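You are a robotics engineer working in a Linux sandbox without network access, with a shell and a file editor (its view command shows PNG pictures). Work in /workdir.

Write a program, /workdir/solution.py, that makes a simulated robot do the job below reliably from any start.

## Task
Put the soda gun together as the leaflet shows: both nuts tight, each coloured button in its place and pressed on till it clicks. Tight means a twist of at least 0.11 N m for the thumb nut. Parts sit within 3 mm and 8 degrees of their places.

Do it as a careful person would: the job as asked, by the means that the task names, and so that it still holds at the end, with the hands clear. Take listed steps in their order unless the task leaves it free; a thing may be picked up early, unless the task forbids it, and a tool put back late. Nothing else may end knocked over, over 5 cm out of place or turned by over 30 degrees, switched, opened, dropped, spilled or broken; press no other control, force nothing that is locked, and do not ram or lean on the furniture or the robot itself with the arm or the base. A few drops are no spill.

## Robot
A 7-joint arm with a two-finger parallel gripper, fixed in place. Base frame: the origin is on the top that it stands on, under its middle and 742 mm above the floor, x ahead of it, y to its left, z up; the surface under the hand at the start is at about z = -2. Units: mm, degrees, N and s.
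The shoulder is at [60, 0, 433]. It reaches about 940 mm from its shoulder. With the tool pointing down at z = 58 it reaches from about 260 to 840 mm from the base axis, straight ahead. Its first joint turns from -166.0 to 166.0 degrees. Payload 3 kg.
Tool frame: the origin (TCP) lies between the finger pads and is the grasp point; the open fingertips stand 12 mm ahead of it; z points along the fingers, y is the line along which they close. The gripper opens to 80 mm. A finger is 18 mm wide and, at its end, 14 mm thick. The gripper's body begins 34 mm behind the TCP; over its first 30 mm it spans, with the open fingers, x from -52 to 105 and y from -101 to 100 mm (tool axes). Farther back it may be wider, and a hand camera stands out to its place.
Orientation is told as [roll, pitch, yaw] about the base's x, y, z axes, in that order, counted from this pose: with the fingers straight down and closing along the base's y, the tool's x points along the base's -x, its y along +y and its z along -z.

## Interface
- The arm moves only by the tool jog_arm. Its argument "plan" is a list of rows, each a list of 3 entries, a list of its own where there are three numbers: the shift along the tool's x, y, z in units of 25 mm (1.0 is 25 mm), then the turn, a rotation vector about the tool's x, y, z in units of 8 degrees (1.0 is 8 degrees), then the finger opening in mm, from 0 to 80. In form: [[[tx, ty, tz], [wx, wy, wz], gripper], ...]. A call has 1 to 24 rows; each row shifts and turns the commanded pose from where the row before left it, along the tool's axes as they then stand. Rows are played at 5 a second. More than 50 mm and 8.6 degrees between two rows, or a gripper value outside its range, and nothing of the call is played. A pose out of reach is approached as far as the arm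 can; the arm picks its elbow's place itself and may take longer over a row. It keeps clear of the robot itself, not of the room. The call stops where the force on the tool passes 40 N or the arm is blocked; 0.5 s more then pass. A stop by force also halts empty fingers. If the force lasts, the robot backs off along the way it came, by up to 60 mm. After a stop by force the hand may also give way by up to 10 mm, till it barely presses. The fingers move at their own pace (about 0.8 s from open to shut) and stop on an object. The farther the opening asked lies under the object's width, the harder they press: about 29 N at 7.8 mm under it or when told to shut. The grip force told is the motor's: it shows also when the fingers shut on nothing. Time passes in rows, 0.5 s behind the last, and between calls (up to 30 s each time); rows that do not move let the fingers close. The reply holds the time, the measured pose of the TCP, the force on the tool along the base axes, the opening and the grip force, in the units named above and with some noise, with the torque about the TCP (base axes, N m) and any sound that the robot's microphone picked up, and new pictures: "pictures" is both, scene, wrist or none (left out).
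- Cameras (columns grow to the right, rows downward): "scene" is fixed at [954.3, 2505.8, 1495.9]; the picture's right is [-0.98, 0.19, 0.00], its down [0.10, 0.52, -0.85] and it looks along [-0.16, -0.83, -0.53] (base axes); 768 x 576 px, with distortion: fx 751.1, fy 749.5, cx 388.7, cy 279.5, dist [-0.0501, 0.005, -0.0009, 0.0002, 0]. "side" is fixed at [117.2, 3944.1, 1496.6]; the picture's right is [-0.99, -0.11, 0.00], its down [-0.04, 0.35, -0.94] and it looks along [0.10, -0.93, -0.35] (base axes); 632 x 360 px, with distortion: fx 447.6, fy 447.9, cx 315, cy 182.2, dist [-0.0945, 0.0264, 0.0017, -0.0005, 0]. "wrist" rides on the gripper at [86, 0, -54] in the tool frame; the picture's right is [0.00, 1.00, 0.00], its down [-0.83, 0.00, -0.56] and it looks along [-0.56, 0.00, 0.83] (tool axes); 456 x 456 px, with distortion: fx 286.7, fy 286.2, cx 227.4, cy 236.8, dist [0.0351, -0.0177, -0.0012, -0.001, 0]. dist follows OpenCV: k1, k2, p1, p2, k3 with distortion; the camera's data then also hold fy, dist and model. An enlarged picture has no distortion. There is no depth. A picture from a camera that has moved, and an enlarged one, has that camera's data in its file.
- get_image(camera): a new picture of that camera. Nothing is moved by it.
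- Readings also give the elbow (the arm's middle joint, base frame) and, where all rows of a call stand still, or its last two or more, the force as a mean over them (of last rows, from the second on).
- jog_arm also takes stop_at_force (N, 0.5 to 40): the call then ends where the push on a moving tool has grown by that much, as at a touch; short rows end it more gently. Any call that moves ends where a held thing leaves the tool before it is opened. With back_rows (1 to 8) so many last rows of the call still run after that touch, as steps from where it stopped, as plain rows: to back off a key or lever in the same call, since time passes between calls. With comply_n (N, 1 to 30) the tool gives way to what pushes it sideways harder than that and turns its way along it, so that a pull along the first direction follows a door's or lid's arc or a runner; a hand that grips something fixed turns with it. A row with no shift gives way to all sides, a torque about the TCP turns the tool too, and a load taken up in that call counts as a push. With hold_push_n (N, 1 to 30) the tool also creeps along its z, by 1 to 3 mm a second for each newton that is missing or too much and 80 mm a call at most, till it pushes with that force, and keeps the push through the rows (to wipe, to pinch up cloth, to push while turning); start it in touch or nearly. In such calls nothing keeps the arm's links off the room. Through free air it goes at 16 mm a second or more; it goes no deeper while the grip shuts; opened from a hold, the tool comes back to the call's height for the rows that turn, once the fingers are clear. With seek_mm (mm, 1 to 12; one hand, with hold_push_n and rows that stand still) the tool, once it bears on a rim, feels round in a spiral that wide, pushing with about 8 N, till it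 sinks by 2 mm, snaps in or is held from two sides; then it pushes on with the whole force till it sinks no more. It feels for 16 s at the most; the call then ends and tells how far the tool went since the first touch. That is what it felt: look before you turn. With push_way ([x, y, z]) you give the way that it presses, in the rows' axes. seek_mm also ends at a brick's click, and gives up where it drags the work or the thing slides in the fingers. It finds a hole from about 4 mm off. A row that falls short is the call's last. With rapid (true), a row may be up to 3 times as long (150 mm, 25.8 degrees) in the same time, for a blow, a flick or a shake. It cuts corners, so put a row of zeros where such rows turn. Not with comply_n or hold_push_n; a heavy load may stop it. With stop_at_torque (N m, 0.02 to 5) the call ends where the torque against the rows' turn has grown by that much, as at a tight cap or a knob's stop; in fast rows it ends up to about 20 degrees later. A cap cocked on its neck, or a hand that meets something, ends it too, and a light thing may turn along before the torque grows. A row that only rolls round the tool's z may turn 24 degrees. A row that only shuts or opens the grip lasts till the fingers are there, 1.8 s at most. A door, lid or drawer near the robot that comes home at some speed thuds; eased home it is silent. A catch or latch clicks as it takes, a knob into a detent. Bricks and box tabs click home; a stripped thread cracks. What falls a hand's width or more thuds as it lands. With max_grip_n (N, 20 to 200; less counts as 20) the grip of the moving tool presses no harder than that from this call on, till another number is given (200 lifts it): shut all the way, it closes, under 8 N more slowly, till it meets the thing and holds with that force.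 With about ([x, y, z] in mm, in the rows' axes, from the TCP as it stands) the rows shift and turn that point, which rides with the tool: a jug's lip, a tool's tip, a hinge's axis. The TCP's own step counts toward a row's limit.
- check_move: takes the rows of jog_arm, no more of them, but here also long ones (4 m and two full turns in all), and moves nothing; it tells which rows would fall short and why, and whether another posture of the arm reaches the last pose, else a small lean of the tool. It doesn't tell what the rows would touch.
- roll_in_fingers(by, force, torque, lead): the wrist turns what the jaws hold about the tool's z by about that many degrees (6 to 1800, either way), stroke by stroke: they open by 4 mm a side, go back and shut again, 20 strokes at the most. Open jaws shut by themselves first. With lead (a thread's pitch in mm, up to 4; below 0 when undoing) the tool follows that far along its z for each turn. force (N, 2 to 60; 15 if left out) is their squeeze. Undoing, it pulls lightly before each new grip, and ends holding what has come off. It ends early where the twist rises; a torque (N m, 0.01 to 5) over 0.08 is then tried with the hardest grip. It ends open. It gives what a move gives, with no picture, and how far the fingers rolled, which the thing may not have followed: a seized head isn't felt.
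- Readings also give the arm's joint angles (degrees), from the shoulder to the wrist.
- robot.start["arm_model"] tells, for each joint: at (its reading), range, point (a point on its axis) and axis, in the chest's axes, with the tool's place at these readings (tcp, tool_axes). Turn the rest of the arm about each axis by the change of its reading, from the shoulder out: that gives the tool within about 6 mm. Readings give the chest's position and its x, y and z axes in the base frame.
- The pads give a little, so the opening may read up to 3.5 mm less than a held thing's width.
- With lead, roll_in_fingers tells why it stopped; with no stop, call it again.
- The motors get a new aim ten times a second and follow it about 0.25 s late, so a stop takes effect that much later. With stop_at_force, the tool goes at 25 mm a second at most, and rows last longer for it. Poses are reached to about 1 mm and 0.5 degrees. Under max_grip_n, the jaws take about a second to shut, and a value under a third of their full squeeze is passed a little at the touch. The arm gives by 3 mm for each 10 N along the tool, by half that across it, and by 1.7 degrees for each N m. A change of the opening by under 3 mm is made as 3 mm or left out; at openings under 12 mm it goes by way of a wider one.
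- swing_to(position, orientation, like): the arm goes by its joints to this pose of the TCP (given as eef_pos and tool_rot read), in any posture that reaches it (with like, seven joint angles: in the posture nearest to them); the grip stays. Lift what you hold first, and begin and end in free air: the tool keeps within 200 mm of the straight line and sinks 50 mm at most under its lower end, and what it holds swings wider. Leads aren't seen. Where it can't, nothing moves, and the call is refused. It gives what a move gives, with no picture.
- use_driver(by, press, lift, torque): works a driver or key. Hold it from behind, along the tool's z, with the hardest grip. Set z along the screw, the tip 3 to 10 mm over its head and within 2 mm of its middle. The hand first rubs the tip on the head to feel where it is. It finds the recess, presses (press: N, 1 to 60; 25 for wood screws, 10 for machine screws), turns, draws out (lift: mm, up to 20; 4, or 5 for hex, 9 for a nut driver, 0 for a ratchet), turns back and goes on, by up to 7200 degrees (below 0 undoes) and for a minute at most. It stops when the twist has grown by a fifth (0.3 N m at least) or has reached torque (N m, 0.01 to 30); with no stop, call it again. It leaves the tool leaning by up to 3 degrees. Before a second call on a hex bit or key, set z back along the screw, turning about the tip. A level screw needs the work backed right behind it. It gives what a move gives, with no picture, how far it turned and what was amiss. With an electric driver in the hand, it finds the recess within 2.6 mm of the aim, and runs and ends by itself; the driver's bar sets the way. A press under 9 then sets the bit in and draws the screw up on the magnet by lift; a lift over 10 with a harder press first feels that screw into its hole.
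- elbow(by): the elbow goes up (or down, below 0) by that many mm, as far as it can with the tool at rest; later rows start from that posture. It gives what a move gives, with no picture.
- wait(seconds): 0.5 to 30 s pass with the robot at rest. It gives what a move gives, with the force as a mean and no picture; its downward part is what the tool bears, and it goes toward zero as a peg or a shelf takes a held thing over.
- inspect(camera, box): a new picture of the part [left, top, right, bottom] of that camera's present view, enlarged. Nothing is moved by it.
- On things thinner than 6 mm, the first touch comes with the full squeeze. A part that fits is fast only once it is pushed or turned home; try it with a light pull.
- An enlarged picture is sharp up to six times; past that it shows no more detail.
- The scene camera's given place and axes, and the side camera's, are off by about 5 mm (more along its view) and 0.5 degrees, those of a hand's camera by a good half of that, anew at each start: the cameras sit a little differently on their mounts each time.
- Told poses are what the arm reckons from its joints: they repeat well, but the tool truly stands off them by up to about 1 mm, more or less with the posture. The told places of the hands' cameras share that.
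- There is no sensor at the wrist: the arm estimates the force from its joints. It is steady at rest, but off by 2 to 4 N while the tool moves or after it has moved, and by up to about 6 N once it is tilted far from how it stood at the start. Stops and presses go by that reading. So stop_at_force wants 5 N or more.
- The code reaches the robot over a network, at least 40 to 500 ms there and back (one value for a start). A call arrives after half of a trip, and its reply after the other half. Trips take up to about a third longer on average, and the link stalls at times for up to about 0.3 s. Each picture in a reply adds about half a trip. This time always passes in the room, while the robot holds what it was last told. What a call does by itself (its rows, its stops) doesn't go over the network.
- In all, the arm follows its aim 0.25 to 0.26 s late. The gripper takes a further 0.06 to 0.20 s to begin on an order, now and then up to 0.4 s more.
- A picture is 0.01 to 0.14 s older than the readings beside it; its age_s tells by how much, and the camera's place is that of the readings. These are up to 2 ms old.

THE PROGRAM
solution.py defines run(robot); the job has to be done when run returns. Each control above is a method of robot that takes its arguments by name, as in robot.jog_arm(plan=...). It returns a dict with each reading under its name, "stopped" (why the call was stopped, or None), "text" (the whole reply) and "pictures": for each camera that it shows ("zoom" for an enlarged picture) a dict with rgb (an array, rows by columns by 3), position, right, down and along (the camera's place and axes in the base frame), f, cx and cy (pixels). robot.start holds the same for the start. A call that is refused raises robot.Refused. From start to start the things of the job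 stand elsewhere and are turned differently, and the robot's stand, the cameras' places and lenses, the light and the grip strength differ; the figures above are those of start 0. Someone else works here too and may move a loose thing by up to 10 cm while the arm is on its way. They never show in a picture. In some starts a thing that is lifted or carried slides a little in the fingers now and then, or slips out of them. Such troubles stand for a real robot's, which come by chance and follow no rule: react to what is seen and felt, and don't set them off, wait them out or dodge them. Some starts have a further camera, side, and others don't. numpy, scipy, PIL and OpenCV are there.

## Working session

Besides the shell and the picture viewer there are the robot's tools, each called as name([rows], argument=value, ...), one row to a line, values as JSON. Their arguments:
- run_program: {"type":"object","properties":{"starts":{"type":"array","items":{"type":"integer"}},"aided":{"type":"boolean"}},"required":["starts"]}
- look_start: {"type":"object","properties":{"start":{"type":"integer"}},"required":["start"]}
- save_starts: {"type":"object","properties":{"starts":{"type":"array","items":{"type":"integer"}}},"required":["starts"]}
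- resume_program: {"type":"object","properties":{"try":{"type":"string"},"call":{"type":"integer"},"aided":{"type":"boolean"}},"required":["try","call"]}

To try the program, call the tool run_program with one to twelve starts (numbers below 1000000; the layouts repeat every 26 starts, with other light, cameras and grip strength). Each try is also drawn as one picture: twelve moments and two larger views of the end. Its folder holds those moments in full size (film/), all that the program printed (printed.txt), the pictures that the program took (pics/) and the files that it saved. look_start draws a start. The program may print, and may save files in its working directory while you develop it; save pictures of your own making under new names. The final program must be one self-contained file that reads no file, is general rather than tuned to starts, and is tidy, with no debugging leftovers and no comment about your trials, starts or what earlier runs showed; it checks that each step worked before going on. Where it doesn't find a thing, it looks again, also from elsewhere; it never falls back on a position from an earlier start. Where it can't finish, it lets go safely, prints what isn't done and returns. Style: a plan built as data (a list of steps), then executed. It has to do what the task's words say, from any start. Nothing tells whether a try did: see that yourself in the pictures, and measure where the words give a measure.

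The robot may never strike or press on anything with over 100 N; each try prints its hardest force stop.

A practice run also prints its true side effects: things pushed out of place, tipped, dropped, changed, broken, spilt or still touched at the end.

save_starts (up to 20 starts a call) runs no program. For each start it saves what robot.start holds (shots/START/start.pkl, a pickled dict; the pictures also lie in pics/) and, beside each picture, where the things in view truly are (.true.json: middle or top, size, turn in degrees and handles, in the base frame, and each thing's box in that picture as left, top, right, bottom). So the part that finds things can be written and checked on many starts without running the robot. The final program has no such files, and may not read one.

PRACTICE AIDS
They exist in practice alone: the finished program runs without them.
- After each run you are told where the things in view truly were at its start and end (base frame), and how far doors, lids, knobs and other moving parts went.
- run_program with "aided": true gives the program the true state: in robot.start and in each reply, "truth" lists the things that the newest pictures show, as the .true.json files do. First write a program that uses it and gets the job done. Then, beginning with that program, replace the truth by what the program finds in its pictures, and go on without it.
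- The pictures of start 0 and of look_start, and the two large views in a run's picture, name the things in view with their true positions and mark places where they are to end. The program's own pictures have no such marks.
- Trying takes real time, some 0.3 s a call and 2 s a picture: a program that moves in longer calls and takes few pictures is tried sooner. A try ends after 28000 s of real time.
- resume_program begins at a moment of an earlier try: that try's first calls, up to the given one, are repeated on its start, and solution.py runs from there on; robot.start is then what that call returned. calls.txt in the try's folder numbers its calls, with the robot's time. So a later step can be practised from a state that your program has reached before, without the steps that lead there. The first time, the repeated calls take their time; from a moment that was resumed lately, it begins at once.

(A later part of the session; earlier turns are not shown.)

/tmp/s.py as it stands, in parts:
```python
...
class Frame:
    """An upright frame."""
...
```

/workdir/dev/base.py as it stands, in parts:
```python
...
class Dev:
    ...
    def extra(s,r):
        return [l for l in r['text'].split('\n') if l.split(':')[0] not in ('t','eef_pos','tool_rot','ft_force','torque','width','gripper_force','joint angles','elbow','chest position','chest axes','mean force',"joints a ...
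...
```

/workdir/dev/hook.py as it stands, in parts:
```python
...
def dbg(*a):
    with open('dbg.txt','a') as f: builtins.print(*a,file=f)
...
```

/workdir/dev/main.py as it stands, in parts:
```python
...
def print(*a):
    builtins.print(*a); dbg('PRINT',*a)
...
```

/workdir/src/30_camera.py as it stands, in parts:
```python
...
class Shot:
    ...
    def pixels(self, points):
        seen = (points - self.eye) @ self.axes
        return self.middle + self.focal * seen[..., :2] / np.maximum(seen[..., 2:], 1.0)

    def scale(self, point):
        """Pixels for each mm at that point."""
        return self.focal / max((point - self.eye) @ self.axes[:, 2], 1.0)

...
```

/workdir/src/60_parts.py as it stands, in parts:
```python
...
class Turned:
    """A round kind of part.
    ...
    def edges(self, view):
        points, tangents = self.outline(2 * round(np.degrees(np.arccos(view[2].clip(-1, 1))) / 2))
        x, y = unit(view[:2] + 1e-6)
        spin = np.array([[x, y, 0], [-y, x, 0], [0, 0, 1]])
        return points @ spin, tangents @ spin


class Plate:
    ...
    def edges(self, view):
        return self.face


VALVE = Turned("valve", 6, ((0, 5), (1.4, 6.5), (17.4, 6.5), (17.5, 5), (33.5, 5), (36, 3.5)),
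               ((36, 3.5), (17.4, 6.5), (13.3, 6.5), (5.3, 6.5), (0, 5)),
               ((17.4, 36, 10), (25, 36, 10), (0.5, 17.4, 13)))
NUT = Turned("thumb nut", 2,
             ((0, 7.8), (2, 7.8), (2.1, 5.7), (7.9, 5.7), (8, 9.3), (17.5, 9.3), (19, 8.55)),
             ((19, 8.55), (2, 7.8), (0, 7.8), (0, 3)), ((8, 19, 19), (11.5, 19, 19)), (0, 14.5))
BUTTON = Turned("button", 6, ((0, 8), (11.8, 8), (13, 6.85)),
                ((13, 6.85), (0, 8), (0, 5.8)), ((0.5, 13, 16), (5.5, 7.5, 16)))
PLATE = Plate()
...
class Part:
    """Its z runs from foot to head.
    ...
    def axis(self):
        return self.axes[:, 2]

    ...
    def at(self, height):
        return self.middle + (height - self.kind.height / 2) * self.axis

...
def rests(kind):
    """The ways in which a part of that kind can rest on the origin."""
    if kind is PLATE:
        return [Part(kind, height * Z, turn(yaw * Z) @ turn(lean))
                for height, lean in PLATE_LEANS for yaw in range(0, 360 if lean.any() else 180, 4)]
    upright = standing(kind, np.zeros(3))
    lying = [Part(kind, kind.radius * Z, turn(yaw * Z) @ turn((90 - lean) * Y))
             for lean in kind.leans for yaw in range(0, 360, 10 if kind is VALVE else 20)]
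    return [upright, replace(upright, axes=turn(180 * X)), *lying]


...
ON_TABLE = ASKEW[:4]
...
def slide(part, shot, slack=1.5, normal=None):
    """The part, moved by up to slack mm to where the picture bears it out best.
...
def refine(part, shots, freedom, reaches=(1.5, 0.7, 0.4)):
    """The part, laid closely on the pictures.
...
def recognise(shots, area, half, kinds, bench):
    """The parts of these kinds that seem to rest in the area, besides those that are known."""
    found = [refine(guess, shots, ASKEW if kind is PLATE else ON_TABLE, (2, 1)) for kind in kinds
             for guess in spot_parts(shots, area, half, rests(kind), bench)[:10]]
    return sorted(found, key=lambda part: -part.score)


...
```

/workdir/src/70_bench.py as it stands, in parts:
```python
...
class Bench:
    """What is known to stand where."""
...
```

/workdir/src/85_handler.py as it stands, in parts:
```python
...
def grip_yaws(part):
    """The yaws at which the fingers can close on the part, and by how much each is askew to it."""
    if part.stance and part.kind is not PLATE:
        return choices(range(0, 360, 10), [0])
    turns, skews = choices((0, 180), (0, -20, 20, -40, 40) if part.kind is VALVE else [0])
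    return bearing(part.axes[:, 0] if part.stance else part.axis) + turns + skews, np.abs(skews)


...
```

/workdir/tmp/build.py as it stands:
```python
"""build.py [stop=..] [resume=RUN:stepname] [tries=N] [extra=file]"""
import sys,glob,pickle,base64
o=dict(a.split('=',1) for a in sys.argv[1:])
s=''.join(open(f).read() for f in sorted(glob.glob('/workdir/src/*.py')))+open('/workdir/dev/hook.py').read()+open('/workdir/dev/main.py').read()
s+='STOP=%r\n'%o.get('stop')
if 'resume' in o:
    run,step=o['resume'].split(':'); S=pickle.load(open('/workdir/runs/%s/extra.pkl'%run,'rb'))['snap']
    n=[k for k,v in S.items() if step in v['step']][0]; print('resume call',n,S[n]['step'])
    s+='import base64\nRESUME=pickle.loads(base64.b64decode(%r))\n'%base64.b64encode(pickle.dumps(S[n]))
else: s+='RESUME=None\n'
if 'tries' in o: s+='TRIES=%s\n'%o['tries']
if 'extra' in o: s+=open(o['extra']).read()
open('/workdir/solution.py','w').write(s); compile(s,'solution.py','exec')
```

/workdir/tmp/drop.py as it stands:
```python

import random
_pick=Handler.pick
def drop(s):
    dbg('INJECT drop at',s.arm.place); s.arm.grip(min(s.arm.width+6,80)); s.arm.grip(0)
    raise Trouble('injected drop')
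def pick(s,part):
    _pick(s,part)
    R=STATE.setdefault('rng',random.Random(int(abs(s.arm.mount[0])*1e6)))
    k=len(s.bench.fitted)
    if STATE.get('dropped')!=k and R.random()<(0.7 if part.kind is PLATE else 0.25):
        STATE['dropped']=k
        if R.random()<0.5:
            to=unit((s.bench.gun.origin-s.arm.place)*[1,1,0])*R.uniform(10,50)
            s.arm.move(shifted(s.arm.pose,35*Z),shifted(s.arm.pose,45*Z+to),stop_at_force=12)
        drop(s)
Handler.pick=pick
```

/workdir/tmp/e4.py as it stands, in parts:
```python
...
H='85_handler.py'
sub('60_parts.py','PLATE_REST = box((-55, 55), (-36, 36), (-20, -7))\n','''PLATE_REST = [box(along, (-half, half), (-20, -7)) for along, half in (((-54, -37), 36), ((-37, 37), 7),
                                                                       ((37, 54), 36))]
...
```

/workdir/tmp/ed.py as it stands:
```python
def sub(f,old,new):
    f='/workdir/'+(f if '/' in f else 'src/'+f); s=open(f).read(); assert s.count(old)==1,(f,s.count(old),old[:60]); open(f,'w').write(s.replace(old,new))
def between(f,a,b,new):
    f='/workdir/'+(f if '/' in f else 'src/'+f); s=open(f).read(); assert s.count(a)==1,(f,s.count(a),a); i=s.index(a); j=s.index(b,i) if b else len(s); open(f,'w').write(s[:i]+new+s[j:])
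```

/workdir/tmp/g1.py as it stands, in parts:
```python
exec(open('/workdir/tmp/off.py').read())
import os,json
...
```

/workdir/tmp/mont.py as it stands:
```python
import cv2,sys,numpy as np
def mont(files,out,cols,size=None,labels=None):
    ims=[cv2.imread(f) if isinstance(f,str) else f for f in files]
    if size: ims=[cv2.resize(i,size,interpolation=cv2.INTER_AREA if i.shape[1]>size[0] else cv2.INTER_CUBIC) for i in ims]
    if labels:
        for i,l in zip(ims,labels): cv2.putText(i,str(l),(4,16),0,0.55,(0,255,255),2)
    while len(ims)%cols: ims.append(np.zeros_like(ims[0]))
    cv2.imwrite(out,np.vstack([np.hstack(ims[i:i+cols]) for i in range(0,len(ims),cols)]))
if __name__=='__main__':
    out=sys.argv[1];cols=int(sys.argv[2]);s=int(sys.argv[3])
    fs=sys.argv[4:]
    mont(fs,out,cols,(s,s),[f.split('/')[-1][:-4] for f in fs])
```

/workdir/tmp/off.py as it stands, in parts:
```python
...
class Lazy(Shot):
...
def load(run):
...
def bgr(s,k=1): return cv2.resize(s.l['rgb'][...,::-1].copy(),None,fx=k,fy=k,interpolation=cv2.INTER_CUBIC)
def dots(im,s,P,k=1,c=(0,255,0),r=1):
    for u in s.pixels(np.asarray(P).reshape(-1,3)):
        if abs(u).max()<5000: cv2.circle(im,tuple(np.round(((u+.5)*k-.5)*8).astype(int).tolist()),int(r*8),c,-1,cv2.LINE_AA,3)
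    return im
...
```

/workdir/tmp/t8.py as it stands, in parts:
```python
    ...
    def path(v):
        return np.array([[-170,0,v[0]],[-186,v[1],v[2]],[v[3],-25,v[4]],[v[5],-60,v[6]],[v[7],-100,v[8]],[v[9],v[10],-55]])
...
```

View /workdir/tmp/a.png

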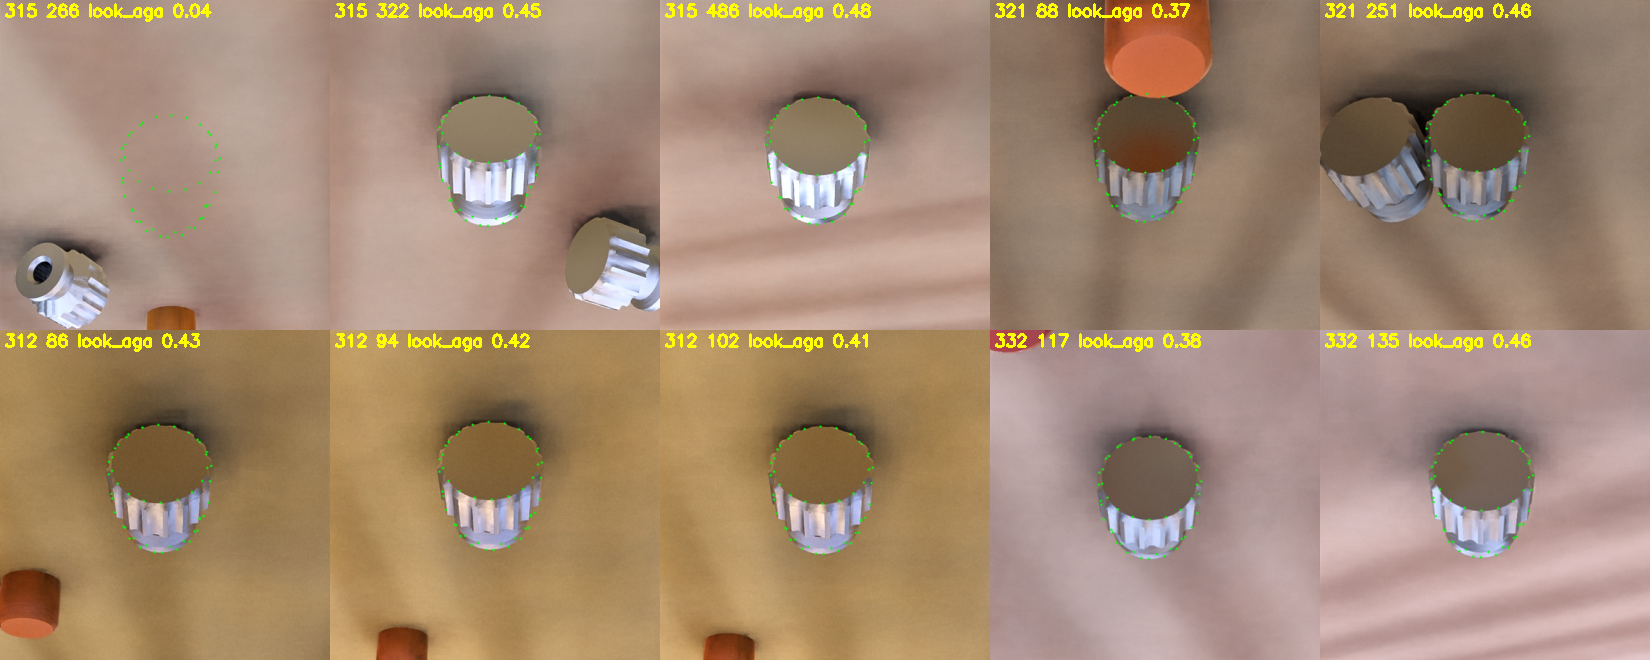

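```bash
cd /workdir && cat > tmp/n3.py <<'E'
exec(open('/workdir/tmp/off.py').read())
import re
out=[]
for run in ('035_start315','035_start321','035_start312','035_start332','034_start328'):
    S,ex,gun=load(run); b=Bench(gun); txt=open('runs/%s/dbg.txt'%run).read()
    for m in re.finditer(r'> examine thumb nut[-+]\d \[([^\]]*)\](.*?)< examine ([^\n]*)',txt,re.S):
        g=np.array(m[1].split(),float); idx=[int(i) for i in re.findall(r'pic (\d+) examine',m[2])]
        if len(idx)<2 or not(g[1]>130 or 'nut' in m[3] or norm(g[:2]-[-12,-110])<9): continue
        shots=[S[i] for i in idx[:2]]; r=recognise(shots,Frame(gun.at([*g[:2],-70]),0),(20,20),[NUT],b)
        if r and r[0].score>0.24: out.append((run,idx,[s._l for s in shots],ex['mount'],r[0].middle,r[0].axes,r[0].score,m[3][:12])); print(run[9:],idx,g[:2].round(),'%.2f z%.2f'%(r[0].score,r[0].axis[2]),m[3][:12],end=' | ')
        for i in idx[:2]: S[i]=None
pickle.dump(out,open('tmp/nuts.pkl','wb'))
E
python3 tmp/n3.py; cat > tmp/n4.py <<'E'
exec(open('/workdir/tmp/off.py').read())
D=[d for d in pickle.load(open('tmp/nuts.pkl','rb')) if abs(d[5][2,2])<.5]; D.sort(key=lambda d:d[6]); ims=[];lab=[]
for run,idx,ls,mount,m,a,sc,res in D[:len(D)*2//3:max(len(D)//8,1)][:5]:
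    p=Part(NUT,m,a)
    for l in ls:
        s=Lazy(l,mount); k=330/(34*s.scale(m)); im=dots(bgr(s,k),s,p.edges(s.eye)[0],k,r=1.3); u=(s.pixels(m)*k).astype(int); ims.append(im[max(u[1]-165,0):u[1]+165,max(u[0]-165,0):u[0]+165]); lab.append('%s %.2f %.2f'%(run[9:],sc,slide(p,s).score))
mont(ims,'tmp/a.png',5,(330,330),lab)
E
python3 tmp/n4.py
```

```text
315 [51, 52] [-201.   79.] 0.55 z1.00 thumb nut+1  | 315 [55, 56] [  29. -144.] 0.60 z1.00 thumb nut+1  | 315 [81, 82] [-160.  200.] 0.25 z1.00 NOTHING | 315 [87, 88] [-203.  176.] 0.30 z1.00 NOTHING | 315 [113, 114] [-202.  181.] 0.27 z1.00 NOTHING | 315 [167, 168] [-202.  180.] 0.31 z0.00 NOTHING | 315 [200, 201] [-240.  200.] 0.29 z1.00 NOTHING | 315 [204, 205, 206] [-205.  179.] 0.44 z0.00 NOTHING | 315 [207, 208] [-252.  219.] 0.35 z0.00 NOTHING | 315 [233, 234, 235] [-251.  218.] 0.36 z0.00 thumb nut+0  | 315 [236, 237] [-201.  181.] 0.24 z1.00 NOTHING | 315 [271, 272] [-237.  147.] 0.43 z0.00 NOTHING | 315 [299, 300] [-235.  145.] 0.25 z1.00 NOTHING | 315 [301, 302, 303] [-202.  180.] 0.37 z0.00 thumb nut+0  | 315 [304, 305] [-239.  143.] 0.28 z1.00 NOTHING | 315 [324, 325] [-80. 240.] 0.52 z1.00 thumb nut+1  | 315 [352, 353] [-238.  142.] 0.28 z1.00 NOTHING | 315 [404, 405] [-235.  144.] 0.25 z1.00 NOTHING | 315 [427, 428, 429] [-238.  142.] 0.45 z0.00 thumb nut+0  | 315 [456, 457] [-251.  204.] 0.27 z1.00 NOTHING | 315 [488, 489] [-80. 240.] 0.56 z1.00 thumb nut+1  | 315 [518, 519] [-257.  205.] 0.33 z0.00 NOTHING | 321 [47, 48] [-57. 123.] 0.58 z1.00 thumb nut+1  | 321 [51, 52] [ -4. 156.] 0.60 z1.00 thumb nut+1  | 321 [79, 80] [-80. 240.] 0.36 z0.00 NOTHING | 321 [85, 86, 87] [-68. 239.] 0.38 z0.00 thumb nut+0  | 321 [90, 91] [-160.  240.] 0.54 z1.00 thumb nut+1  | 321 [93, 94] [-160.  240.] 0.34 z0.00 NOTHING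 | 321 [97, 98, 99] [-148.  217.] 0.41 z0.00 NOTHING | 321 [124, 125] [-149.  220.] 0.35 z0.00 NOTHING | 321 [166, 167] [-152.  221.] 0.36 z0.00 NOTHING | 321 [189, 190, 191] [-160.  240.] 0.43 z0.00 thumb nut+0  | 321 [194, 195] [-147.  237.] 0.40 z0.00 NOTHING | 321 [222, 223, 224] [-144.  239.] 0.37 z0.00 NOTHING | 321 [252, 253, 254] [-152.  220.] 0.38 z0.00 thumb nut+0  | 321 [257, 258, 259] [-148.  238.] 0.40 z0.00 NOTHING | 321 [286, 287, 288] [-142.  235.] 0.41 z0.00 thumb nut+0  | 312 [47, 48] [-39. 170.] 0.55 z1.00 thumb nut+1  | 312 [53, 54] [-320.  -90.] 0.50 z1.00 thumb nut+1  | 312 [83, 84, 85] [-40. 200.] 0.38 z0.00 thumb nut+0  | 312 [88, 89] [ -0. 200.] 0.55 z1.00 thumb nut+1  | 312 [91, 92, 93] [ -0. 200.] 0.36 z0.00 thumb nut+0  | 312 [96, 97] [ -0. 200.] 0.53 z1.00 thumb nut+1  | 312 [99, 100, 101] [ -0. 200.] 0.36 z0.00 thumb nut+0  | 312 [104, 105] [ -0. 200.] 0.55 z1.00 thumb nut+1  | 332 [51, 52, 53] [-262.  -37.] 0.46 z1.00 thumb nut+1  | 332 [57, 58] [-41. 157.] 0.55 z1.00 thumb nut+1  | 332 [115, 116] [ 40. 236.] 0.49 z0.25 thumb nut+0  | 332 [119, 120, 121] [ 80. 200.] 0.43 z1.00 thumb nut+1  | 332 [127, 128, 129] [107. 179.] 0.41 z-1.00 thumb nut-1  | 332 [132, 133, 134] [ 80. 200.] 0.38 z0.00 thumb nut+0  | 332 [137, 138] [ 80. 200.] 0.53 z1.00 thumb nut+1  | 332 [170, 171] [ 91. 191.] 0.29 z1.00 NOTHING | 328 [47, 48] [ -4. -84.] 0.63 z1.00 thumb nut+1  | 328 [51, 52] [-90. -93.] 0.64 z1.00 thumb nut+1  | 328 [114, 115] [ -13. -114.] 0.44 z0.25 NOTHING | 328 [140, 141] [ -13. -109.] 0.42 z0.25 NOTHING | 328 [190, 191] [ -12. -109.] 0.43 z0.25 NOTHING | 328 [236, 237] [ -13. -114.] 0.43 z0.25 NOTHING | 328 [290, 291] [  -9. -111.] 0.39 z0.25 NOTHING | 328 [378, 379] [ -15. -114.] 0.42 z0.25 NOTHING | 328 [420, 421] [  -8. -115.] 0.43 z0.25 NOTHING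 | 328 [464, 465] [ -12. -109.] 0.43 z0.25 NOTHING | 
```

View /workdir/tmp/a.png

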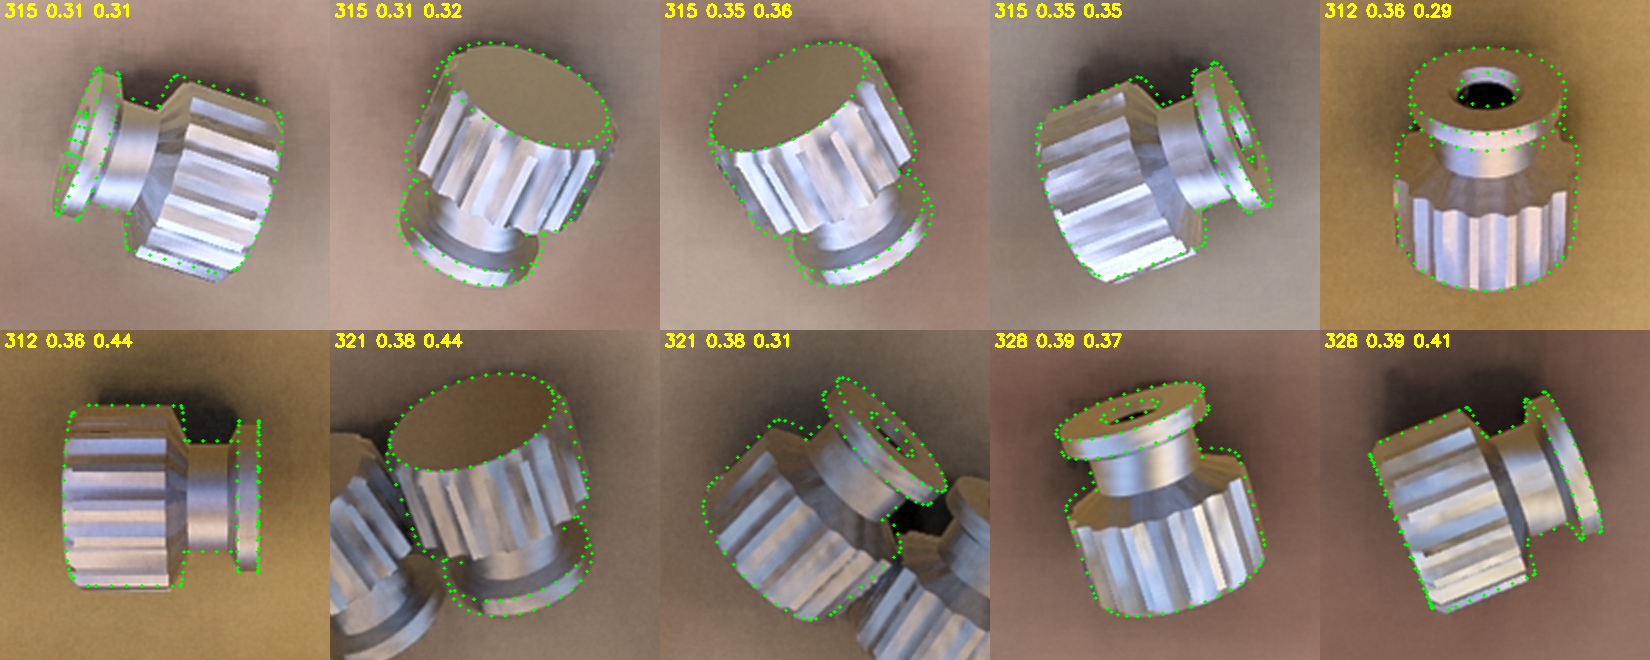

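```bash
cd /workdir && cat > tmp/n5.py <<'E'
exec(open('/workdir/tmp/off.py').read())
D=[d for d in pickle.load(open('tmp/nuts.pkl','rb')) if abs(d[5][2,2])<.5 or d[6]>.4]
SH=[[Lazy(l,d[3]) for l in d[2]] for d in D]; PS=[Part(NUT,d[4],d[5]) for d in D]; LY=np.array([p.stance==0 for p in PS]); P0=list(PS)
def mk(v,extra=(1,1)):
    rc,h1,h2,rn,h3,h4,rk,h5,rt,rh=[round(float(x),2) for x in v]
    return replace(NUT,profile=((0,rc),(h1,rc),(h2,rn),(h3,rn),(h4,rk),(h5,rk),(19,rt)),rims=((19,rt),(h1,rc),(0,rc),(0,rh))+((h3,rn),)*extra[0]+((h4,rk),)*extra[1])
def refit(k): return [refine(replace(p,kind=k),s,ON_TABLE,(2,1)) for p,s in zip(P0,SH)]
def rep(n,R):
    sc=np.array([p.score for p in R]); print(n,'lying %.3f min %.2f standing %.3f min %.2f dz %.2f'%(sc[LY].mean(),sc[LY].min(),sc[~LY].mean(),sc[~LY].min(),np.mean([(a.middle-b.middle)[2] for a,b in zip(R,P0) if b.stance>0])),flush=True)
rep('old',refit(NUT))
v=np.array([7.7,1.7,2.6,5.6,7,9.2,9.3,18,8.55,3.2])
for e in ((0,0),(1,0),(0,1),(1,1)): rep(e,refit(mk(v,e)))
e=(1,0)
def score(v):
    k=mk(v,e); return np.mean([slide(replace(p,kind=k),s).score for p,ss in zip(PS,SH) for s in ss])
for it in range(3):
    PS=refit(mk(v,e)); best=score(v)
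    for i in range(10):
        for d in (.3,-.3) if it<2 else (.15,-.15):
            w=v.copy(); w[i]+=d
            if w[4]-w[2]<=4.01: continue
            s=score(w)
            if s>best+.001: best,v=s,w; break
    rep(v,refit(mk(v,e)))
E
time python3 tmp/n5.py
```

```text
old lying 0.396 min 0.33 standing 0.541 min 0.41 dz 0.03
(0, 0) lying 0.417 min 0.35 standing 0.547 min 0.43 dz 0.01
(1, 0) lying 0.411 min 0.35 standing 0.548 min 0.43 dz 0.01
(0, 1) lying 0.391 min 0.33 standing 0.529 min 0.42 dz -0.01
(1, 1) lying 0.388 min 0.33 standing 0.530 min 0.42 dz -0.01
[ 7.4   2.    2.6   5.3   7.    8.9   9.3  18.    8.55  3.5 ] lying 0.435 min 0.38 standing 0.555 min 0.42 dz -0.12
[ 7.4   2.    2.9   5.3   7.    8.6   9.3  18.    8.55  3.8 ] lying 0.440 min 0.38 standing 0.559 min 0.42 dz -0.12
[ 7.55  2.    2.9   5.3   7.    8.6   9.3  18.    8.55  3.8 ] lying 0.445 min 0.38 standing 0.568 min 0.44 dz -0.08
real	0m26.238s
user	0m51.638s
sys	0m0.227s
```

```bash
cd /workdir && python3 - <<'E'
import sys; sys.path.insert(0,'tmp')
from ed import *
between('60_parts.py','NUT = Turned(','BUTTON = Turned','''NUT = Turned("thumb nut", 2,
             ((0, 7.55), (2, 7.55), (2.9, 5.3), (7, 5.3), (8.6, 9.3), (18, 9.3), (19, 8.55)),
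             ((19, 8.55), (7, 5.3), (2, 7.55), (0, 7.55), (0, 3.7)),
             ((8, 19, 19), (11.5, 19, 19)), (0, 14.5))
''')
sub('60_parts.py',"range(0, 360, 10 if kind is VALVE else 20)","range(0, 360, 10)")
E
cat > tmp/n6.py <<'E'
exec(open('/workdir/tmp/off.py').read())
G={}
t=time.time()
for run,idx,ls,mount,m,a,sc,res in pickle.load(open('tmp/nuts.pkl','rb')):
    if sc>.5: continue
    gun=G.setdefault(run,Frame(*pickle.load(open('runs/%s/extra.pkl'%run,'rb'))['gun'])); b=Bench(gun)
    r=recognise([Lazy(l,mount) for l in ls],Frame(np.r_[m[:2],b.table.origin[2]],0),(20,20),[VALVE,NUT,BUTTON],b)
    n=[p for p in r if p.kind is NUT][0]; o=[p for p in r if p.kind is not NUT][:1]
    print(run[9:],idx[0],'%.2f>%.2f z%.1f'%(sc,n.score,n.axis[2]),*['%s%.2f d%.0f'%(p.kind.name[0],p.score,norm(p.middle-n.middle)) for p in o],end=' | ')
print(time.time()-t)
E
python3 tmp/n6.py
```

```text
315 81 0.25>0.26 z1.0 b0.72 d0 | 315 87 0.30>0.46 z0.0 b0.26 d3 | 315 113 0.27>0.43 z0.0 b0.35 d4 | 315 167 0.31>0.42 z0.0 b0.24 d3 | 315 200 0.29>0.27 z1.0 b0.29 d2 | 315 204 0.44>0.48 z0.0 b0.24 d4 | 315 207 0.35>0.41 z0.0 b0.22 d4 | 315 233 0.36>0.44 z0.0 b0.29 d4 | 315 236 0.24>0.46 z0.0 b0.25 d4 | 315 271 0.43>0.50 z0.0 b0.25 d4 | 315 299 0.25>0.52 z0.0 b0.26 d4 | 315 301 0.37>0.40 z0.0 b0.21 d3 | 315 304 0.28>0.45 z0.0 b0.26 d4 | 315 352 0.28>0.45 z0.0 b0.23 d4 | 315 404 0.25>0.52 z0.0 b0.23 d3 | 315 427 0.45>0.50 z0.0 b0.35 d3 | 315 456 0.27>0.43 z0.0 b0.24 d5 | 315 518 0.33>0.38 z0.0 | 321 79 0.36>0.42 z0.0 b0.33 d29 | 321 85 0.38>0.42 z0.0 b0.20 d3 | 321 93 0.34>0.39 z0.0 b0.22 d4 | 321 97 0.41>0.46 z0.0 b0.28 d5 | 321 124 0.35>0.41 z0.0 b0.29 d6 | 321 166 0.36>0.43 z0.0 b0.18 d13 | 321 189 0.43>0.48 z0.0 b0.25 d4 | 321 194 0.40>0.46 z0.0 b0.28 d3 | 321 222 0.37>0.42 z0.0 b0.31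 d6 | 321 252 0.38>0.40 z0.0 b0.24 d20 | 321 257 0.40>0.45 z0.0 b0.25 d20 | 321 286 0.41>0.45 z0.0 b0.33 d17 | 312 83 0.38>0.43 z0.0 b0.28 d3 | 312 91 0.36>0.43 z0.0 b0.25 d7 | 312 99 0.36>0.42 z0.0 b0.27 d6 | 332 51 0.46>0.47 z1.0 b0.22 d3 | 332 115 0.49>0.49 z0.3 b0.28 d6 | 332 119 0.43>0.44 z1.0 b0.25 d1 | 332 127 0.41>0.53 z-1.0 b0.28 d3 | 332 132 0.38>0.43 z0.0 b0.24 d4 | 332 170 0.29>0.44 z0.0 b0.25 d4 | 328 114 0.44>0.48 z0.3 b0.34 d4 | 328 140 0.42>0.48 z0.3 b0.24 d8 | 328 190 0.43>0.48 z0.3 b0.21 d5 | 328 236 0.43>0.48 z0.3 b0.20 d6 | 328 290 0.39>0.45 z0.3 b0.22 d4 | 328 378 0.42>0.47 z0.3 b0.22 d4 | 328 420 0.43>0.49 z0.3 b0.24 d4 | 328 464 0.43>0.48 z0.3 b0.21 d6 | 24.203612804412842
```

```bash
cd /workdir && python3 tmp/build.py extra=tmp/drop.py
```

```text
(no output)
```

run_program(starts=[213,222,237,336,337,334,354,345,342,359,353,346], aided=true)

```text
start 213: the program ran to its end; ended at 1728 s after 992 calls; force stops 0; side effects: none; picture: runs/036_start213/film.png
truly, at the start (base frame, mm): 
truly, at the end (base frame, mm): 
put in valve 2: injected drop
put in valve 3: the held thing left the tool; the commanded pose is now the measured one
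put in valve 3: injected drop
put in valve 6: injected drop
put in valve 6: the valve had to be drawn clear first
put in valve 6: no clear way was found
put on the button plate: injected drop
put on the orange button: injected drop
put on the green button: no clear way was found
The soda gun is put together.

start 222: the program ran to its end; ended at 1602 s after 909 calls; force stops 1, the hardest at 40 N; side effects: none; picture: runs/036_start222/film.png
truly, at the start (base frame, mm): 
truly, at the end (base frame, mm): 
put on the button plate: injected drop
put on thumb nut 1: injected drop
put on thumb nut 2: injected drop
put on the yellow button: injected drop
put on the yellow button: the force on the tool passed its limit at 40 N (the readings are from after the stop); the commanded pose is now the measured one
The soda gun is put together.

start 237: the program ran to its end; ended at 1800 s after 1004 calls; force stops 0; side effects: none; picture: runs/036_start237/film.png
truly, at the start (base frame, mm): valve middle [304.0, 123.0, 20.0], turned 88.0 degrees; valve middle [399.0, 287.0, 17.0], turned 96.0 degrees; valve middle [229.0, 178.0, 17.0], turned -87.0 degrees; valve middle [413.0, 327.0, 17.0], turned -105.0 degrees; valve middle [294.0, 206.0, 20.0], turned -53.0 degrees; valve middle [82.0, 344.0, 17.0], turned 131.0 degrees; button plate middle [212.0, 304.0, 17.0], turned 5.0 degrees; thumb nut middle [560.0, 84.0, 9.0], turned -109.0 degrees; thumb nut middle [335.0, 312.0, 9.0], turned -146.0 degrees; red button middle [734.0, 188.0, 6.0], turned -148.0 degrees; yellow button middle [574.0, 342.0, 6.0], turned -79.0 degrees; white button middle [375.0, 43.0, 6.0], turned -171.0 degrees; orange button middle [729.0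, 310.0, 6.0], turned -121.0 degrees; green button middle [479.0, 310.0, 6.0], turned -85.0 degrees; blue button middle [388.0, 1.0, 6.0], turned -110.0 degrees; plate rest middle [212.0, 304.0, 6.0], turned 5.0 degrees
truly, at the end (base frame, mm): button plate middle [362.0, 168.0, 72.0], turned -1.0 degrees; thumb nut middle [417.0, 167.0, 85.0], turned -98.0 degrees; thumb nut middle [305.0, 169.0, 85.0], turned -143.0 degrees; red button middle [334.0, 156.0, 86.0], turned -171.0 degrees; yellow button middle [335.0, 182.0, 86.0], turned -95.0 degrees; white button middle [361.0, 155.0, 86.0], turned -180.0 degrees; orange button middle [362.0, 181.0, 86.0], turned -24.0 degrees; green button middle [388.0, 155.0, 86.0], turned -166.0 degrees; blue button middle [389.0, 181.0, 86.0], turned 73.0 degrees; plate rest middle [212.0, 304.0, 6.0], turned 5.0 degrees; valve stand middle [131.0, 163.0, 6.0], turned -1.0 degrees; leaflet middle [365.0, 507.0, 139.0], turned 2.0 degrees
put in valve 3: injected drop
put in valve 3: no clear way was found
put in valve 6: injected drop
put on the button plate: injected drop
put on the orange button: injected drop
put on the orange button: no clear way was found
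put on the orange button: no clear way was found
put on the green button: injected drop
The soda gun is put together.

start 336: the program ran to its end; ended at 1134 s after 540 calls; force stops 0; side effects: none; picture: runs/036_start336/film.png
truly, at the start (base frame, mm): valve middle [139.0, 332.0, 17.0], turned -44.0 degrees; valve middle [378.0, 199.0, 20.0], turned 76.0 degrees; valve middle [538.0, 452.0, 17.0], turned 101.0 degrees; valve middle [412.0, 70.0, 17.0], turned -13.0 degrees; valve middle [199.0, 315.0, 17.0], turned -54.0 degrees; valve middle [525.0, 201.0, 20.0], turned 71.0 degrees; button plate middle [325.0, 362.0, 15.0], turned 22.0 degrees; thumb nut middle [495.0, 320.0, 8.0], turned -133.0 degrees; thumb nut middle [833.0, 289.0, 8.0], turned -63.0 degrees; red button middle [683.0, 277.0, 5.0], turned 129.0 degrees; yellow button middle [792.0, 111.0, 5.0], turned -70.0 degrees; white button middle [732.0, 197.0, 5.0], turned -59.0 degrees; orange button middle [662.0, 179.0, 5.0], turned 120.0 degrees; green button middle [538.0, 354.0, 5.0], turned 133.0 degrees; blue button middle [505.0, 88.0, 5.0], turned 5.0 degrees
truly, at the end (base frame, mm): valve middle [474.0, 267.0, 69.0], turned -58.0 degrees; valve middle [448.0, 241.0, 69.0], turned 43.0 degrees; valve middle [421.0, 267.0, 69.0], turned 140.0 degrees; valve middle [448.0, 267.0, 69.0], turned 58.0 degrees; valve middle [420.0, 242.0, 69.0], turned -29.0 degrees; valve middle [521.0, 245.0, 8.0], turned 3.0 degrees; button plate middle [325.0, 362.0, 15.0], turned 22.0 degrees; thumb nut middle [495.0, 320.0, 8.0], turned -133.0 degrees; thumb nut middle [833.0, 289.0, 8.0], turned -63.0 degrees; red button middle [683.0, 277.0, 5.0], turned 129.0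 degrees; yellow button middle [792.0, 111.0, 5.0], turned -70.0 degrees; white button middle [732.0, 197.0, 5.0], turned -59.0 degrees; orange button middle [662.0, 179.0, 5.0], turned 120.0 degrees; green button middle [538.0, 354.0, 5.0], turned 133.0 degrees; blue button middle [505.0, 88.0, 5.0], turned 5.0 degrees; plate rest middle [325.0, 362.0, 5.0], turned 22.0 degrees
put in valve 1: injected drop
put in valve 2: no clear way was found
put in valve 6: injected drop
put in valve 6: the fingers cannot get at the valve
put in valve 6: the fingers cannot get at the valve
put in valve 6: the fingers cannot get at the valve
put in valve 6: the fingers cannot get at the valve
put in valve 6: the fingers cannot get at the valve
put in valve 6: the fingers cannot get at the valve
put in valve 6: the fingers cannot get at the valve
put in valve 6: the fingers cannot get at the valve
put in valve 6: the fingers cannot get at the valve
put in valve 6: the fingers cannot get at the valve
put in valve 6: the fingers cannot get at the valve
Not done: put in valve 6; put on the button plate; put on thumb nut 1; run down thumb nut 1; tighten thumb nut 1; put on thumb nut 2; run down thumb nut 2; tighten thumb nut 2; put on the yellow button; press the yellow button home; put on the orange button; press the orange button home; put on the blue button; press the blue button home; put on the red button; press the red button home; put on the white button; press the white button home; put on the green button; press the green button home; take the hand away

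start 337: the program ran to its end; ended at 1847 s after 1051 calls; force stops 0; side effects: none; picture: runs/036_start337/film.png
truly, at the start (base frame, mm): valve middle [648.0, 418.0, 10.0], turned -144.0 degrees; valve middle [479.0, 283.0, 10.0], turned -84.0 degrees; valve middle [492.0, 29.0, 10.0], turned -3.0 degrees; valve middle [712.0, 82.0, 10.0], turned 145.0 degrees; valve middle [492.0, 361.0, 10.0], turned 10.0 degrees; valve middle [483.0, 166.0, 13.0], turned -18.0 degrees; button plate middle [651.0, 146.0, 9.0], turned -130.0 degrees; thumb nut middle [770.0, 142.0, 1.0], turned -153.0 degrees; thumb nut middle [281.0, -94.0, 1.0], turned 124.0 degrees; red button middle [560.0, 7.0, -2.0], turned -70.0 degrees; yellow button middle [244.0, 20.0, -2.0], turned 75.0 degrees; white button middle [307.0, -159.0, -2.0], turned -117.0 degrees; orange button middle [309.0, -241.0, -2.0], turned -88.0 degrees; green button middle [264.0, -32.0, -2.0], turned -22.0 degrees; blue button middle [474.0, -38.0, -2.0], turned -58.0 degrees; valve stand middle [652.0, 290.0, -1.0], turned -137.0 degrees
truly, at the end (base frame, mm): button plate middle [490.0, 127.0, 65.0], turned -137.0 degrees; thumb nut middle [449.0, 88.0, 77.0], turned -130.0 degrees; thumb nut middle [531.0, 165.0, 77.0], turned 139.0 degrees; red button middle [501.0, 154.0, 79.0], turned -87.0 degrees; yellow button middle [519.0, 135.0, 79.0], turned 153.0 degrees; white button middle [481.0, 136.0, 79.0], turned -159.0 degrees; orange button middle [499.0, 117.0, 79.0], turned 140.0 degrees; green button middle [462.0, 118.0, 79.0], turned -10.0 degrees; blue button middle [479.0, 99.0, 79.0], turned 140.0 degrees; plate rest middle [651.0, 146.0, -1.0], turned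 -130.0 degrees; leaflet middle [769.0, -101.0, 124.0], turned -126.0 degrees; valve stand middle [652.0, 290.0, -1.0], turned -137.0 degrees
put in valve 2: injected drop
put in valve 6: injected drop
put in valve 6: the valve had to be drawn clear first
put in valve 6: the valve had to be drawn clear first
put on thumb nut 2: injected drop
put on the yellow button: the button is no longer where it was
put on the yellow button: injected drop
put on the red button: injected drop
put on the red button: the button had to be drawn clear first
put on the red button: no clear way was found
put on the red button: no clear way was found
put on the green button: no clear way was found
The soda gun is put together.

start 334: the program ran to its end; ended at 1898 s after 1084 calls; force stops 0; side effects: none; picture: runs/036_start334/film.png
truly, at the start (base frame, mm): valve middle [574.0, -366.0, 16.0], turned 173.0 degrees; valve middle [392.0, -375.0, 16.0], turned -151.0 degrees; valve middle [441.0, -321.0, 16.0], turned 78.0 degrees; valve middle [538.0, -385.0, 16.0], turned -25.0 degrees; valve middle [566.0, -116.0, 16.0], turned 38.0 degrees; valve middle [864.0, -269.0, 16.0], turned 36.0 degrees; button plate middle [679.0, -331.0, 14.0], turned -173.0 degrees; thumb nut middle [481.0, -347.0, 7.0], turned -143.0 degrees; thumb nut middle [313.0, -379.0, 7.0], turned -124.0 degrees; red button middle [139.0, -304.0, 4.0], turned 66.0 degrees; yellow button middle [223.0, -102.0, 4.0], turned 47.0 degrees; white button middle [197.0, -254.0, 4.0], turned -76.0 degrees; orange button middle [539.0, -336.0, 4.0], turned 176.0 degrees; green button middle [219.0, -54.0, 4.0], turned 110.0 degrees; blue button middle [501.0, -405.0, 4.0], turned -153.0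 degrees
truly, at the end (base frame, mm): valve middle [498.0, -254.0, 68.0], turned 129.0 degrees; valve middle [470.0, -253.0, 68.0], turned 34.0 degrees; valve middle [525.0, -254.0, 68.0], turned -130.0 degrees; button plate middle [498.0, -240.0, 71.0], turned 179.0 degrees; thumb nut middle [553.0, -240.0, 83.0], turned 173.0 degrees; thumb nut middle [441.0, -240.0, 83.0], turned -82.0 degrees; red button middle [525.0, -228.0, 85.0], turned 113.0 degrees; yellow button middle [525.0, -254.0, 85.0], turned 117.0 degrees; white button middle [498.0, -227.0, 85.0], turned -82.0 degrees; orange button middle [498.0, -254.0, 85.0], turned -32.0 degrees; green button middle [470.0, -227.0, 85.0], turned 173.0 degrees; blue button middle [470.0, -253.0, 85.0], turned 91.0 degrees; valve stand middle [727.0, -231.0, 5.0], turned 180.0 degrees; plate rest middle [679.0, -331.0, 4.0], turned -173.0 degrees
put in valve 4: injected drop
put in valve 6: injected drop
put on thumb nut 1: injected drop
put on thumb nut 2: injected drop
put on the yellow button: injected drop
put on the orange button: injected drop
put on the orange button: no clear way was found
put on the orange button: no clear way was found
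put on the white button: injected drop
The soda gun is put together.

start 354: the program ran to its end; ended at 1864 s after 1046 calls; force stops 0; side effects: none; picture: runs/036_start354/film.png
truly, at the start (base frame, mm): valve middle [442.0, 250.0, 20.0], turned -2.0 degrees; valve middle [533.0, 330.0, 17.0], turned -42.0 degrees; valve middle [775.0, 350.0, 17.0], turned -83.0 degrees; valve middle [453.0, 366.0, 17.0], turned 138.0 degrees; valve middle [502.0, 524.0, 17.0], turned -11.0 degrees; valve middle [599.0, 135.0, 17.0], turned 37.0 degrees; button plate middle [676.0, 230.0, 15.0], turned -110.0 degrees; thumb nut middle [472.0, 66.0, 8.0], turned -132.0 degrees; thumb nut middle [522.0, 138.0, 8.0], turned 75.0 degrees; red button middle [584.0, 13.0, 5.0], turned -40.0 degrees; yellow button middle [259.0, 174.0, 5.0], turned -46.0 degrees; white button middle [382.0, -91.0, 5.0], turned -131.0 degrees; orange button middle [454.0, -2.0, 5.0], turned 144.0 degrees; green button middle [333.0, 287.0, 5.0], turned -73.0 degrees; blue button middle [560.0, 62.0, 5.0], turned 163.0 degrees; valve stand middle [615.0, 363.0, 6.0], turned -128.0 degrees
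truly, at the end (base frame, mm): valve middle [469.0, 225.0, 69.0], turned 3.0 degrees; button plate middle [462.0, 196.0, 72.0], turned -131.0 degrees; thumb nut middle [498.0, 238.0, 84.0], turned 174.0 degrees; thumb nut middle [425.0, 153.0, 84.0], turned 98.0 degrees; red button middle [469.0, 225.0, 86.0], turned 177.0 degrees; yellow button middle [489.0, 207.0, 86.0], turned -10.0 degrees; white button middle [452.0, 204.0, 86.0], turned 123.0 degrees; orange button middle [471.0, 187.0, 86.0], turned -32.0 degrees; green button middle [434.0, 184.0, 86.0], turned 22.0 degrees; blue button middle [454.0, 167.0, 86.0], turned 177.0 degrees; leaflet middle [748.0, -11.0, 139.0], turned -129.0 degrees; plate rest middle [676.0, 230.0, 6.0], turned -110.0 degrees; valve stand middle [615.0, 363.0, 6.0], turned -128.0 degrees
put in valve 2: injected drop
put in valve 2: no clear way was found
put in valve 5: injected drop
put in valve 6: no clear way was found
put in valve 6: injected drop
put on thumb nut 1: injected drop
put on thumb nut 2: injected drop
The soda gun is put together.

start 345: the program ran to its end; ended at 1654 s after 915 calls; force stops 0; side effects: none; picture: runs/036_start345/film.png
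truly, at the start (base frame, mm): valve middle [608.0, 565.0, 9.0], turned 133.0 degrees; valve middle [530.0, 412.0, 9.0], turned -167.0 degrees; valve middle [622.0, 299.0, 9.0], turned 91.0 degrees; valve middle [504.0, 82.0, 9.0], turned 23.0 degrees; valve middle [378.0, 450.0, 9.0], turned 82.0 degrees; valve middle [409.0, 312.0, 9.0], turned 126.0 degrees; button plate middle [698.0, 271.0, 8.0], turned -115.0 degrees; thumb nut middle [392.0, 30.0, 1.0], turned 54.0 degrees; thumb nut middle [440.0, -58.0, 1.0], turned -173.0 degrees; red button middle [590.0, 109.0, -2.0], turned -84.0 degrees; yellow button middle [326.0, 107.0, -2.0], turned 144.0 degrees; white button middle [443.0, -177.0, -2.0], turned 55.0 degrees; orange button middle [334.0, 317.0, -2.0], turned -95.0 degrees; green button middle [456.0, -118.0, -2.0], turned 120.0 degrees; blue button middle [519.0, 121.0, -2.0], turned -106.0 degrees; leaflet middle [762.0, 54.0, 116.0], turned -121.0 degrees
truly, at the end (base frame, mm): 
put in valve 1: injected drop
put in valve 3: injected drop
put in valve 6: injected drop
put in valve 6: the valve is no longer where it was
put on the button plate: the button plate had to be drawn clear first
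put on the button plate: injected drop
put on the green button: injected drop
The soda gun is put together.

start 342: the program ran to its end; ended at 2393 s after 1170 calls; force stops 0; side effects: none; picture: runs/036_start342/film.png
truly, at the start (base frame, mm): valve middle [168.0, 355.0, 10.0], turned -178.0 degrees; valve middle [498.0, 371.0, 10.0], turned -144.0 degrees; valve middle [459.0, 294.0, 10.0], turned 86.0 degrees; valve middle [416.0, 101.0, 10.0], turned 92.0 degrees; valve middle [464.0, 333.0, 10.0], turned 115.0 degrees; button plate middle [305.0, 333.0, 8.0], turned -5.0 degrees; thumb nut middle [297.0, 62.0, 1.0], turned -71.0 degrees; thumb nut middle [793.0, 231.0, 1.0], turned 40.0 degrees; red button middle [798.0, 337.0, -2.0], turned -124.0 degrees; yellow button middle [534.0, 378.0, -2.0], turned 78.0 degrees; white button middle [727.0, 92.0, -2.0], turned 102.0 degrees; orange button middle [518.0, 54.0, -2.0], turned -49.0 degrees; green button middle [552.0, 100.0, -2.0], turned -9.0 degrees; blue button middle [514.0, 322.0, -2.0], turned 132.0 degrees
truly, at the end (base frame, mm): 
put in valve 1: injected drop
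put in valve 3: injected drop
put in valve 4: no clear way was found
put in valve 6: the fingers missed the valve
put in valve 6: no clear way was found
put on the button plate: stopped in row 5: the held thing left the tool; the commanded pose is now the measured one
put on thumb nut 2: stopped in row 5: the held thing left the tool; the commanded pose is now the measured one
put on thumb nut 2: the held thing left the tool; the commanded pose is now the measured one
put on the yellow button: injected drop
put on the yellow button: the button was not found
put on the yellow button: the button is no longer where it was
put on the yellow button: no clear way was found
put on the yellow button: no clear way was found
The soda gun is put together.

start 359: the program ran to its end; ended at 1660 s after 934 calls; force stops 0; side effects: none; picture: runs/036_start359/film.png
truly, at the start (base frame, mm): valve middle [865.0, 77.0, 10.0], turned -86.0 degrees; valve middle [564.0, 346.0, 10.0], turned 63.0 degrees; valve middle [723.0, 166.0, 10.0], turned 168.0 degrees; valve middle [567.0, 313.0, -2.0], turned -174.0 degrees; valve middle [623.0, 42.0, 10.0], turned 144.0 degrees; valve middle [672.0, 346.0, 10.0], turned 41.0 degrees; button plate middle [727.0, 80.0, 9.0], turned 156.0 degrees; thumb nut middle [402.0, 335.0, 2.0], turned 132.0 degrees; thumb nut middle [481.0, 396.0, 2.0], turned 34.0 degrees; red button middle [523.0, 121.0, -1.0], turned 97.0 degrees; yellow button middle [342.0, 153.0, -1.0], turned -13.0 degrees; white button middle [568.0, 55.0, -1.0], turned 5.0 degrees; orange button middle [482.0, 317.0, -1.0], turned -71.0 degrees; green button middle [336.0, 102.0, -1.0], turned 62.0 degrees; blue button middle [487.0, 44.0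, -1.0], turned 159.0 degrees; leaflet middle [649.0, -146.0, 125.0], turned 175.0 degrees
truly, at the end (base frame, mm): 
put in valve 3: injected drop
put in valve 4: injected drop
put in valve 5: injected drop
put in valve 5: no clear way was found
put in valve 6: no clear way was found
put on the button plate: injected drop
put on the white button: injected drop
The soda gun is put together.

start 353: the program ran to its end; ended at 1621 s after 780 calls; force stops 0; side effects: none; picture: runs/036_start353/film.png
truly, at the start (base frame, mm): valve middle [586.0, 469.0, 8.0], turned 142.0 degrees; valve middle [766.0, 435.0, 8.0], turned 42.0 degrees; valve middle [805.0, 301.0, 8.0], turned -116.0 degrees; valve middle [527.0, 66.0, 8.0], turned -70.0 degrees; valve middle [516.0, 322.0, 11.0], turned 27.0 degrees; valve middle [615.0, 304.0, -3.0], turned -46.0 degrees; button plate middle [694.0, 239.0, 7.0], turned -130.0 degrees; thumb nut middle [501.0, 16.0, 0.0], turned 103.0 degrees; thumb nut middle [631.0, 108.0, 0.0], turned 64.0 degrees; red button middle [371.0, 262.0, -3.0], turned -176.0 degrees; yellow button middle [492.0, 95.0, -3.0], turned 113.0 degrees; white button middle [316.0, 196.0, -3.0], turned -126.0 degrees; orange button middle [541.0, 126.0, -3.0], turned 53.0 degrees; green button middle [393.0, 311.0, -3.0], turned -67.0 degrees; blue button middle [201.0, -20.0, -3.0], turned -128.0 degrees; leaflet middle [788.0, 25.0, 126.0], turned -129.0 degrees
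truly, at the end (base frame, mm): 
put on the button plate: injected drop
put on the button plate: stopped in row 5: the held thing left the tool; the commanded pose is now the measured one
The soda gun is put together.

start 346: the program ran to its end; ended at 739 s after 507 calls; force stops 0; side effects: none; picture: runs/036_start346/film.png
truly, at the start (base frame, mm): valve middle [750.0, 472.0, 10.0], turned 38.0 degrees; valve middle [352.0, 355.0, 10.0], turned -173.0 degrees; valve middle [628.0, 615.0, 10.0], turned -23.0 degrees; valve middle [548.0, 424.0, 10.0], turned -83.0 degrees; valve middle [752.0, 378.0, 10.0], turned 148.0 degrees; valve middle [553.0, 116.0, 10.0], turned -90.0 degrees; button plate middle [634.0, 260.0, 10.0], turned -162.0 degrees; thumb nut middle [749.0, 320.0, 2.0], turned 114.0 degrees; thumb nut middle [515.0, 44.0, 2.0], turned 57.0 degrees; red button middle [324.0, 310.0, -1.0], turned -80.0 degrees; yellow button middle [195.0, 271.0, -1.0], turned 146.0 degrees; white button middle [593.0, 164.0, -1.0], turned 106.0 degrees; orange button middle [447.0, -4.0, -1.0], turned 159.0 degrees; green button middle [296.0, 10.0, -1.0], turned -28.0 degrees; blue button middle [373.0, 9.0, -1.0], turned -138.0 degrees
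truly, at the end (base frame, mm): valve middle [490.0, 270.0, 62.0], turned -171.0 degrees; valve middle [508.0, 290.0, 62.0], turned -177.0 degrees; valve middle [633.0, 643.0, -1.0], turned -9.0 degrees; valve middle [507.0, 327.0, 62.0], turned -153.0 degrees; valve middle [488.0, 308.0, 62.0], turned 151.0 degrees; valve middle [526.0, 310.0, 62.0], turned -77.0 degrees; button plate middle [634.0, 260.0, 10.0], turned -162.0 degrees; thumb nut middle [749.0, 320.0, 2.0], turned 114.0 degrees; thumb nut middle [515.0, 44.0, 2.0], turned 57.0 degrees; red button middle [324.0, 310.0, -1.0], turned -80.0 degrees; yellow button middle [195.0, 271.0, -1.0], turned 146.0 degrees; white button middle [593.0, 164.0, -1.0], turned 106.0 degrees; orange button middle [447.0, -4.0, -1.0], turned 159.0 degrees; green button middle [296.0, 10.0, -1.0], turned -28.0 degrees; blue button middle [373.0, 9.0, -1.0], turned -138.0 degrees; plate rest middle [634.0, 260.0, 0.0], turned -162.0 degrees
put in valve 1: injected drop
put in valve 2: injected drop
put in valve 5: no clear way was found
put in valve 5: injected drop
put in valve 6: the fingers cannot get at the valve
put in valve 6: the fingers cannot get at the valve
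put in valve 6: the fingers cannot get at the valve
put in valve 6: the fingers cannot get at the valve
put in valve 6: the fingers cannot get at the valve
put in valve 6: the fingers cannot get at the valve
put in valve 6: the fingers cannot get at the valve
put in valve 6: the fingers cannot get at the valve
put in valve 6: the fingers cannot get at the valve
put in valve 6: the fingers cannot get at the valve
put in valve 6: the fingers cannot get at the valve
put in valve 6: the fingers cannot get at the valve
Not done: put in valve 6; put on the button plate; put on thumb nut 1; run down thumb nut 1; tighten thumb nut 1; put on thumb nut 2; run down thumb nut 2; tighten thumb nut 2; put on the yellow button; press the yellow button home; put on the orange button; press the orange button home; put on the blue button; press the blue button home; put on the red button; press the red button home; put on the white button; press the white button home; put on the green button; press the green button home; take the hand away
```

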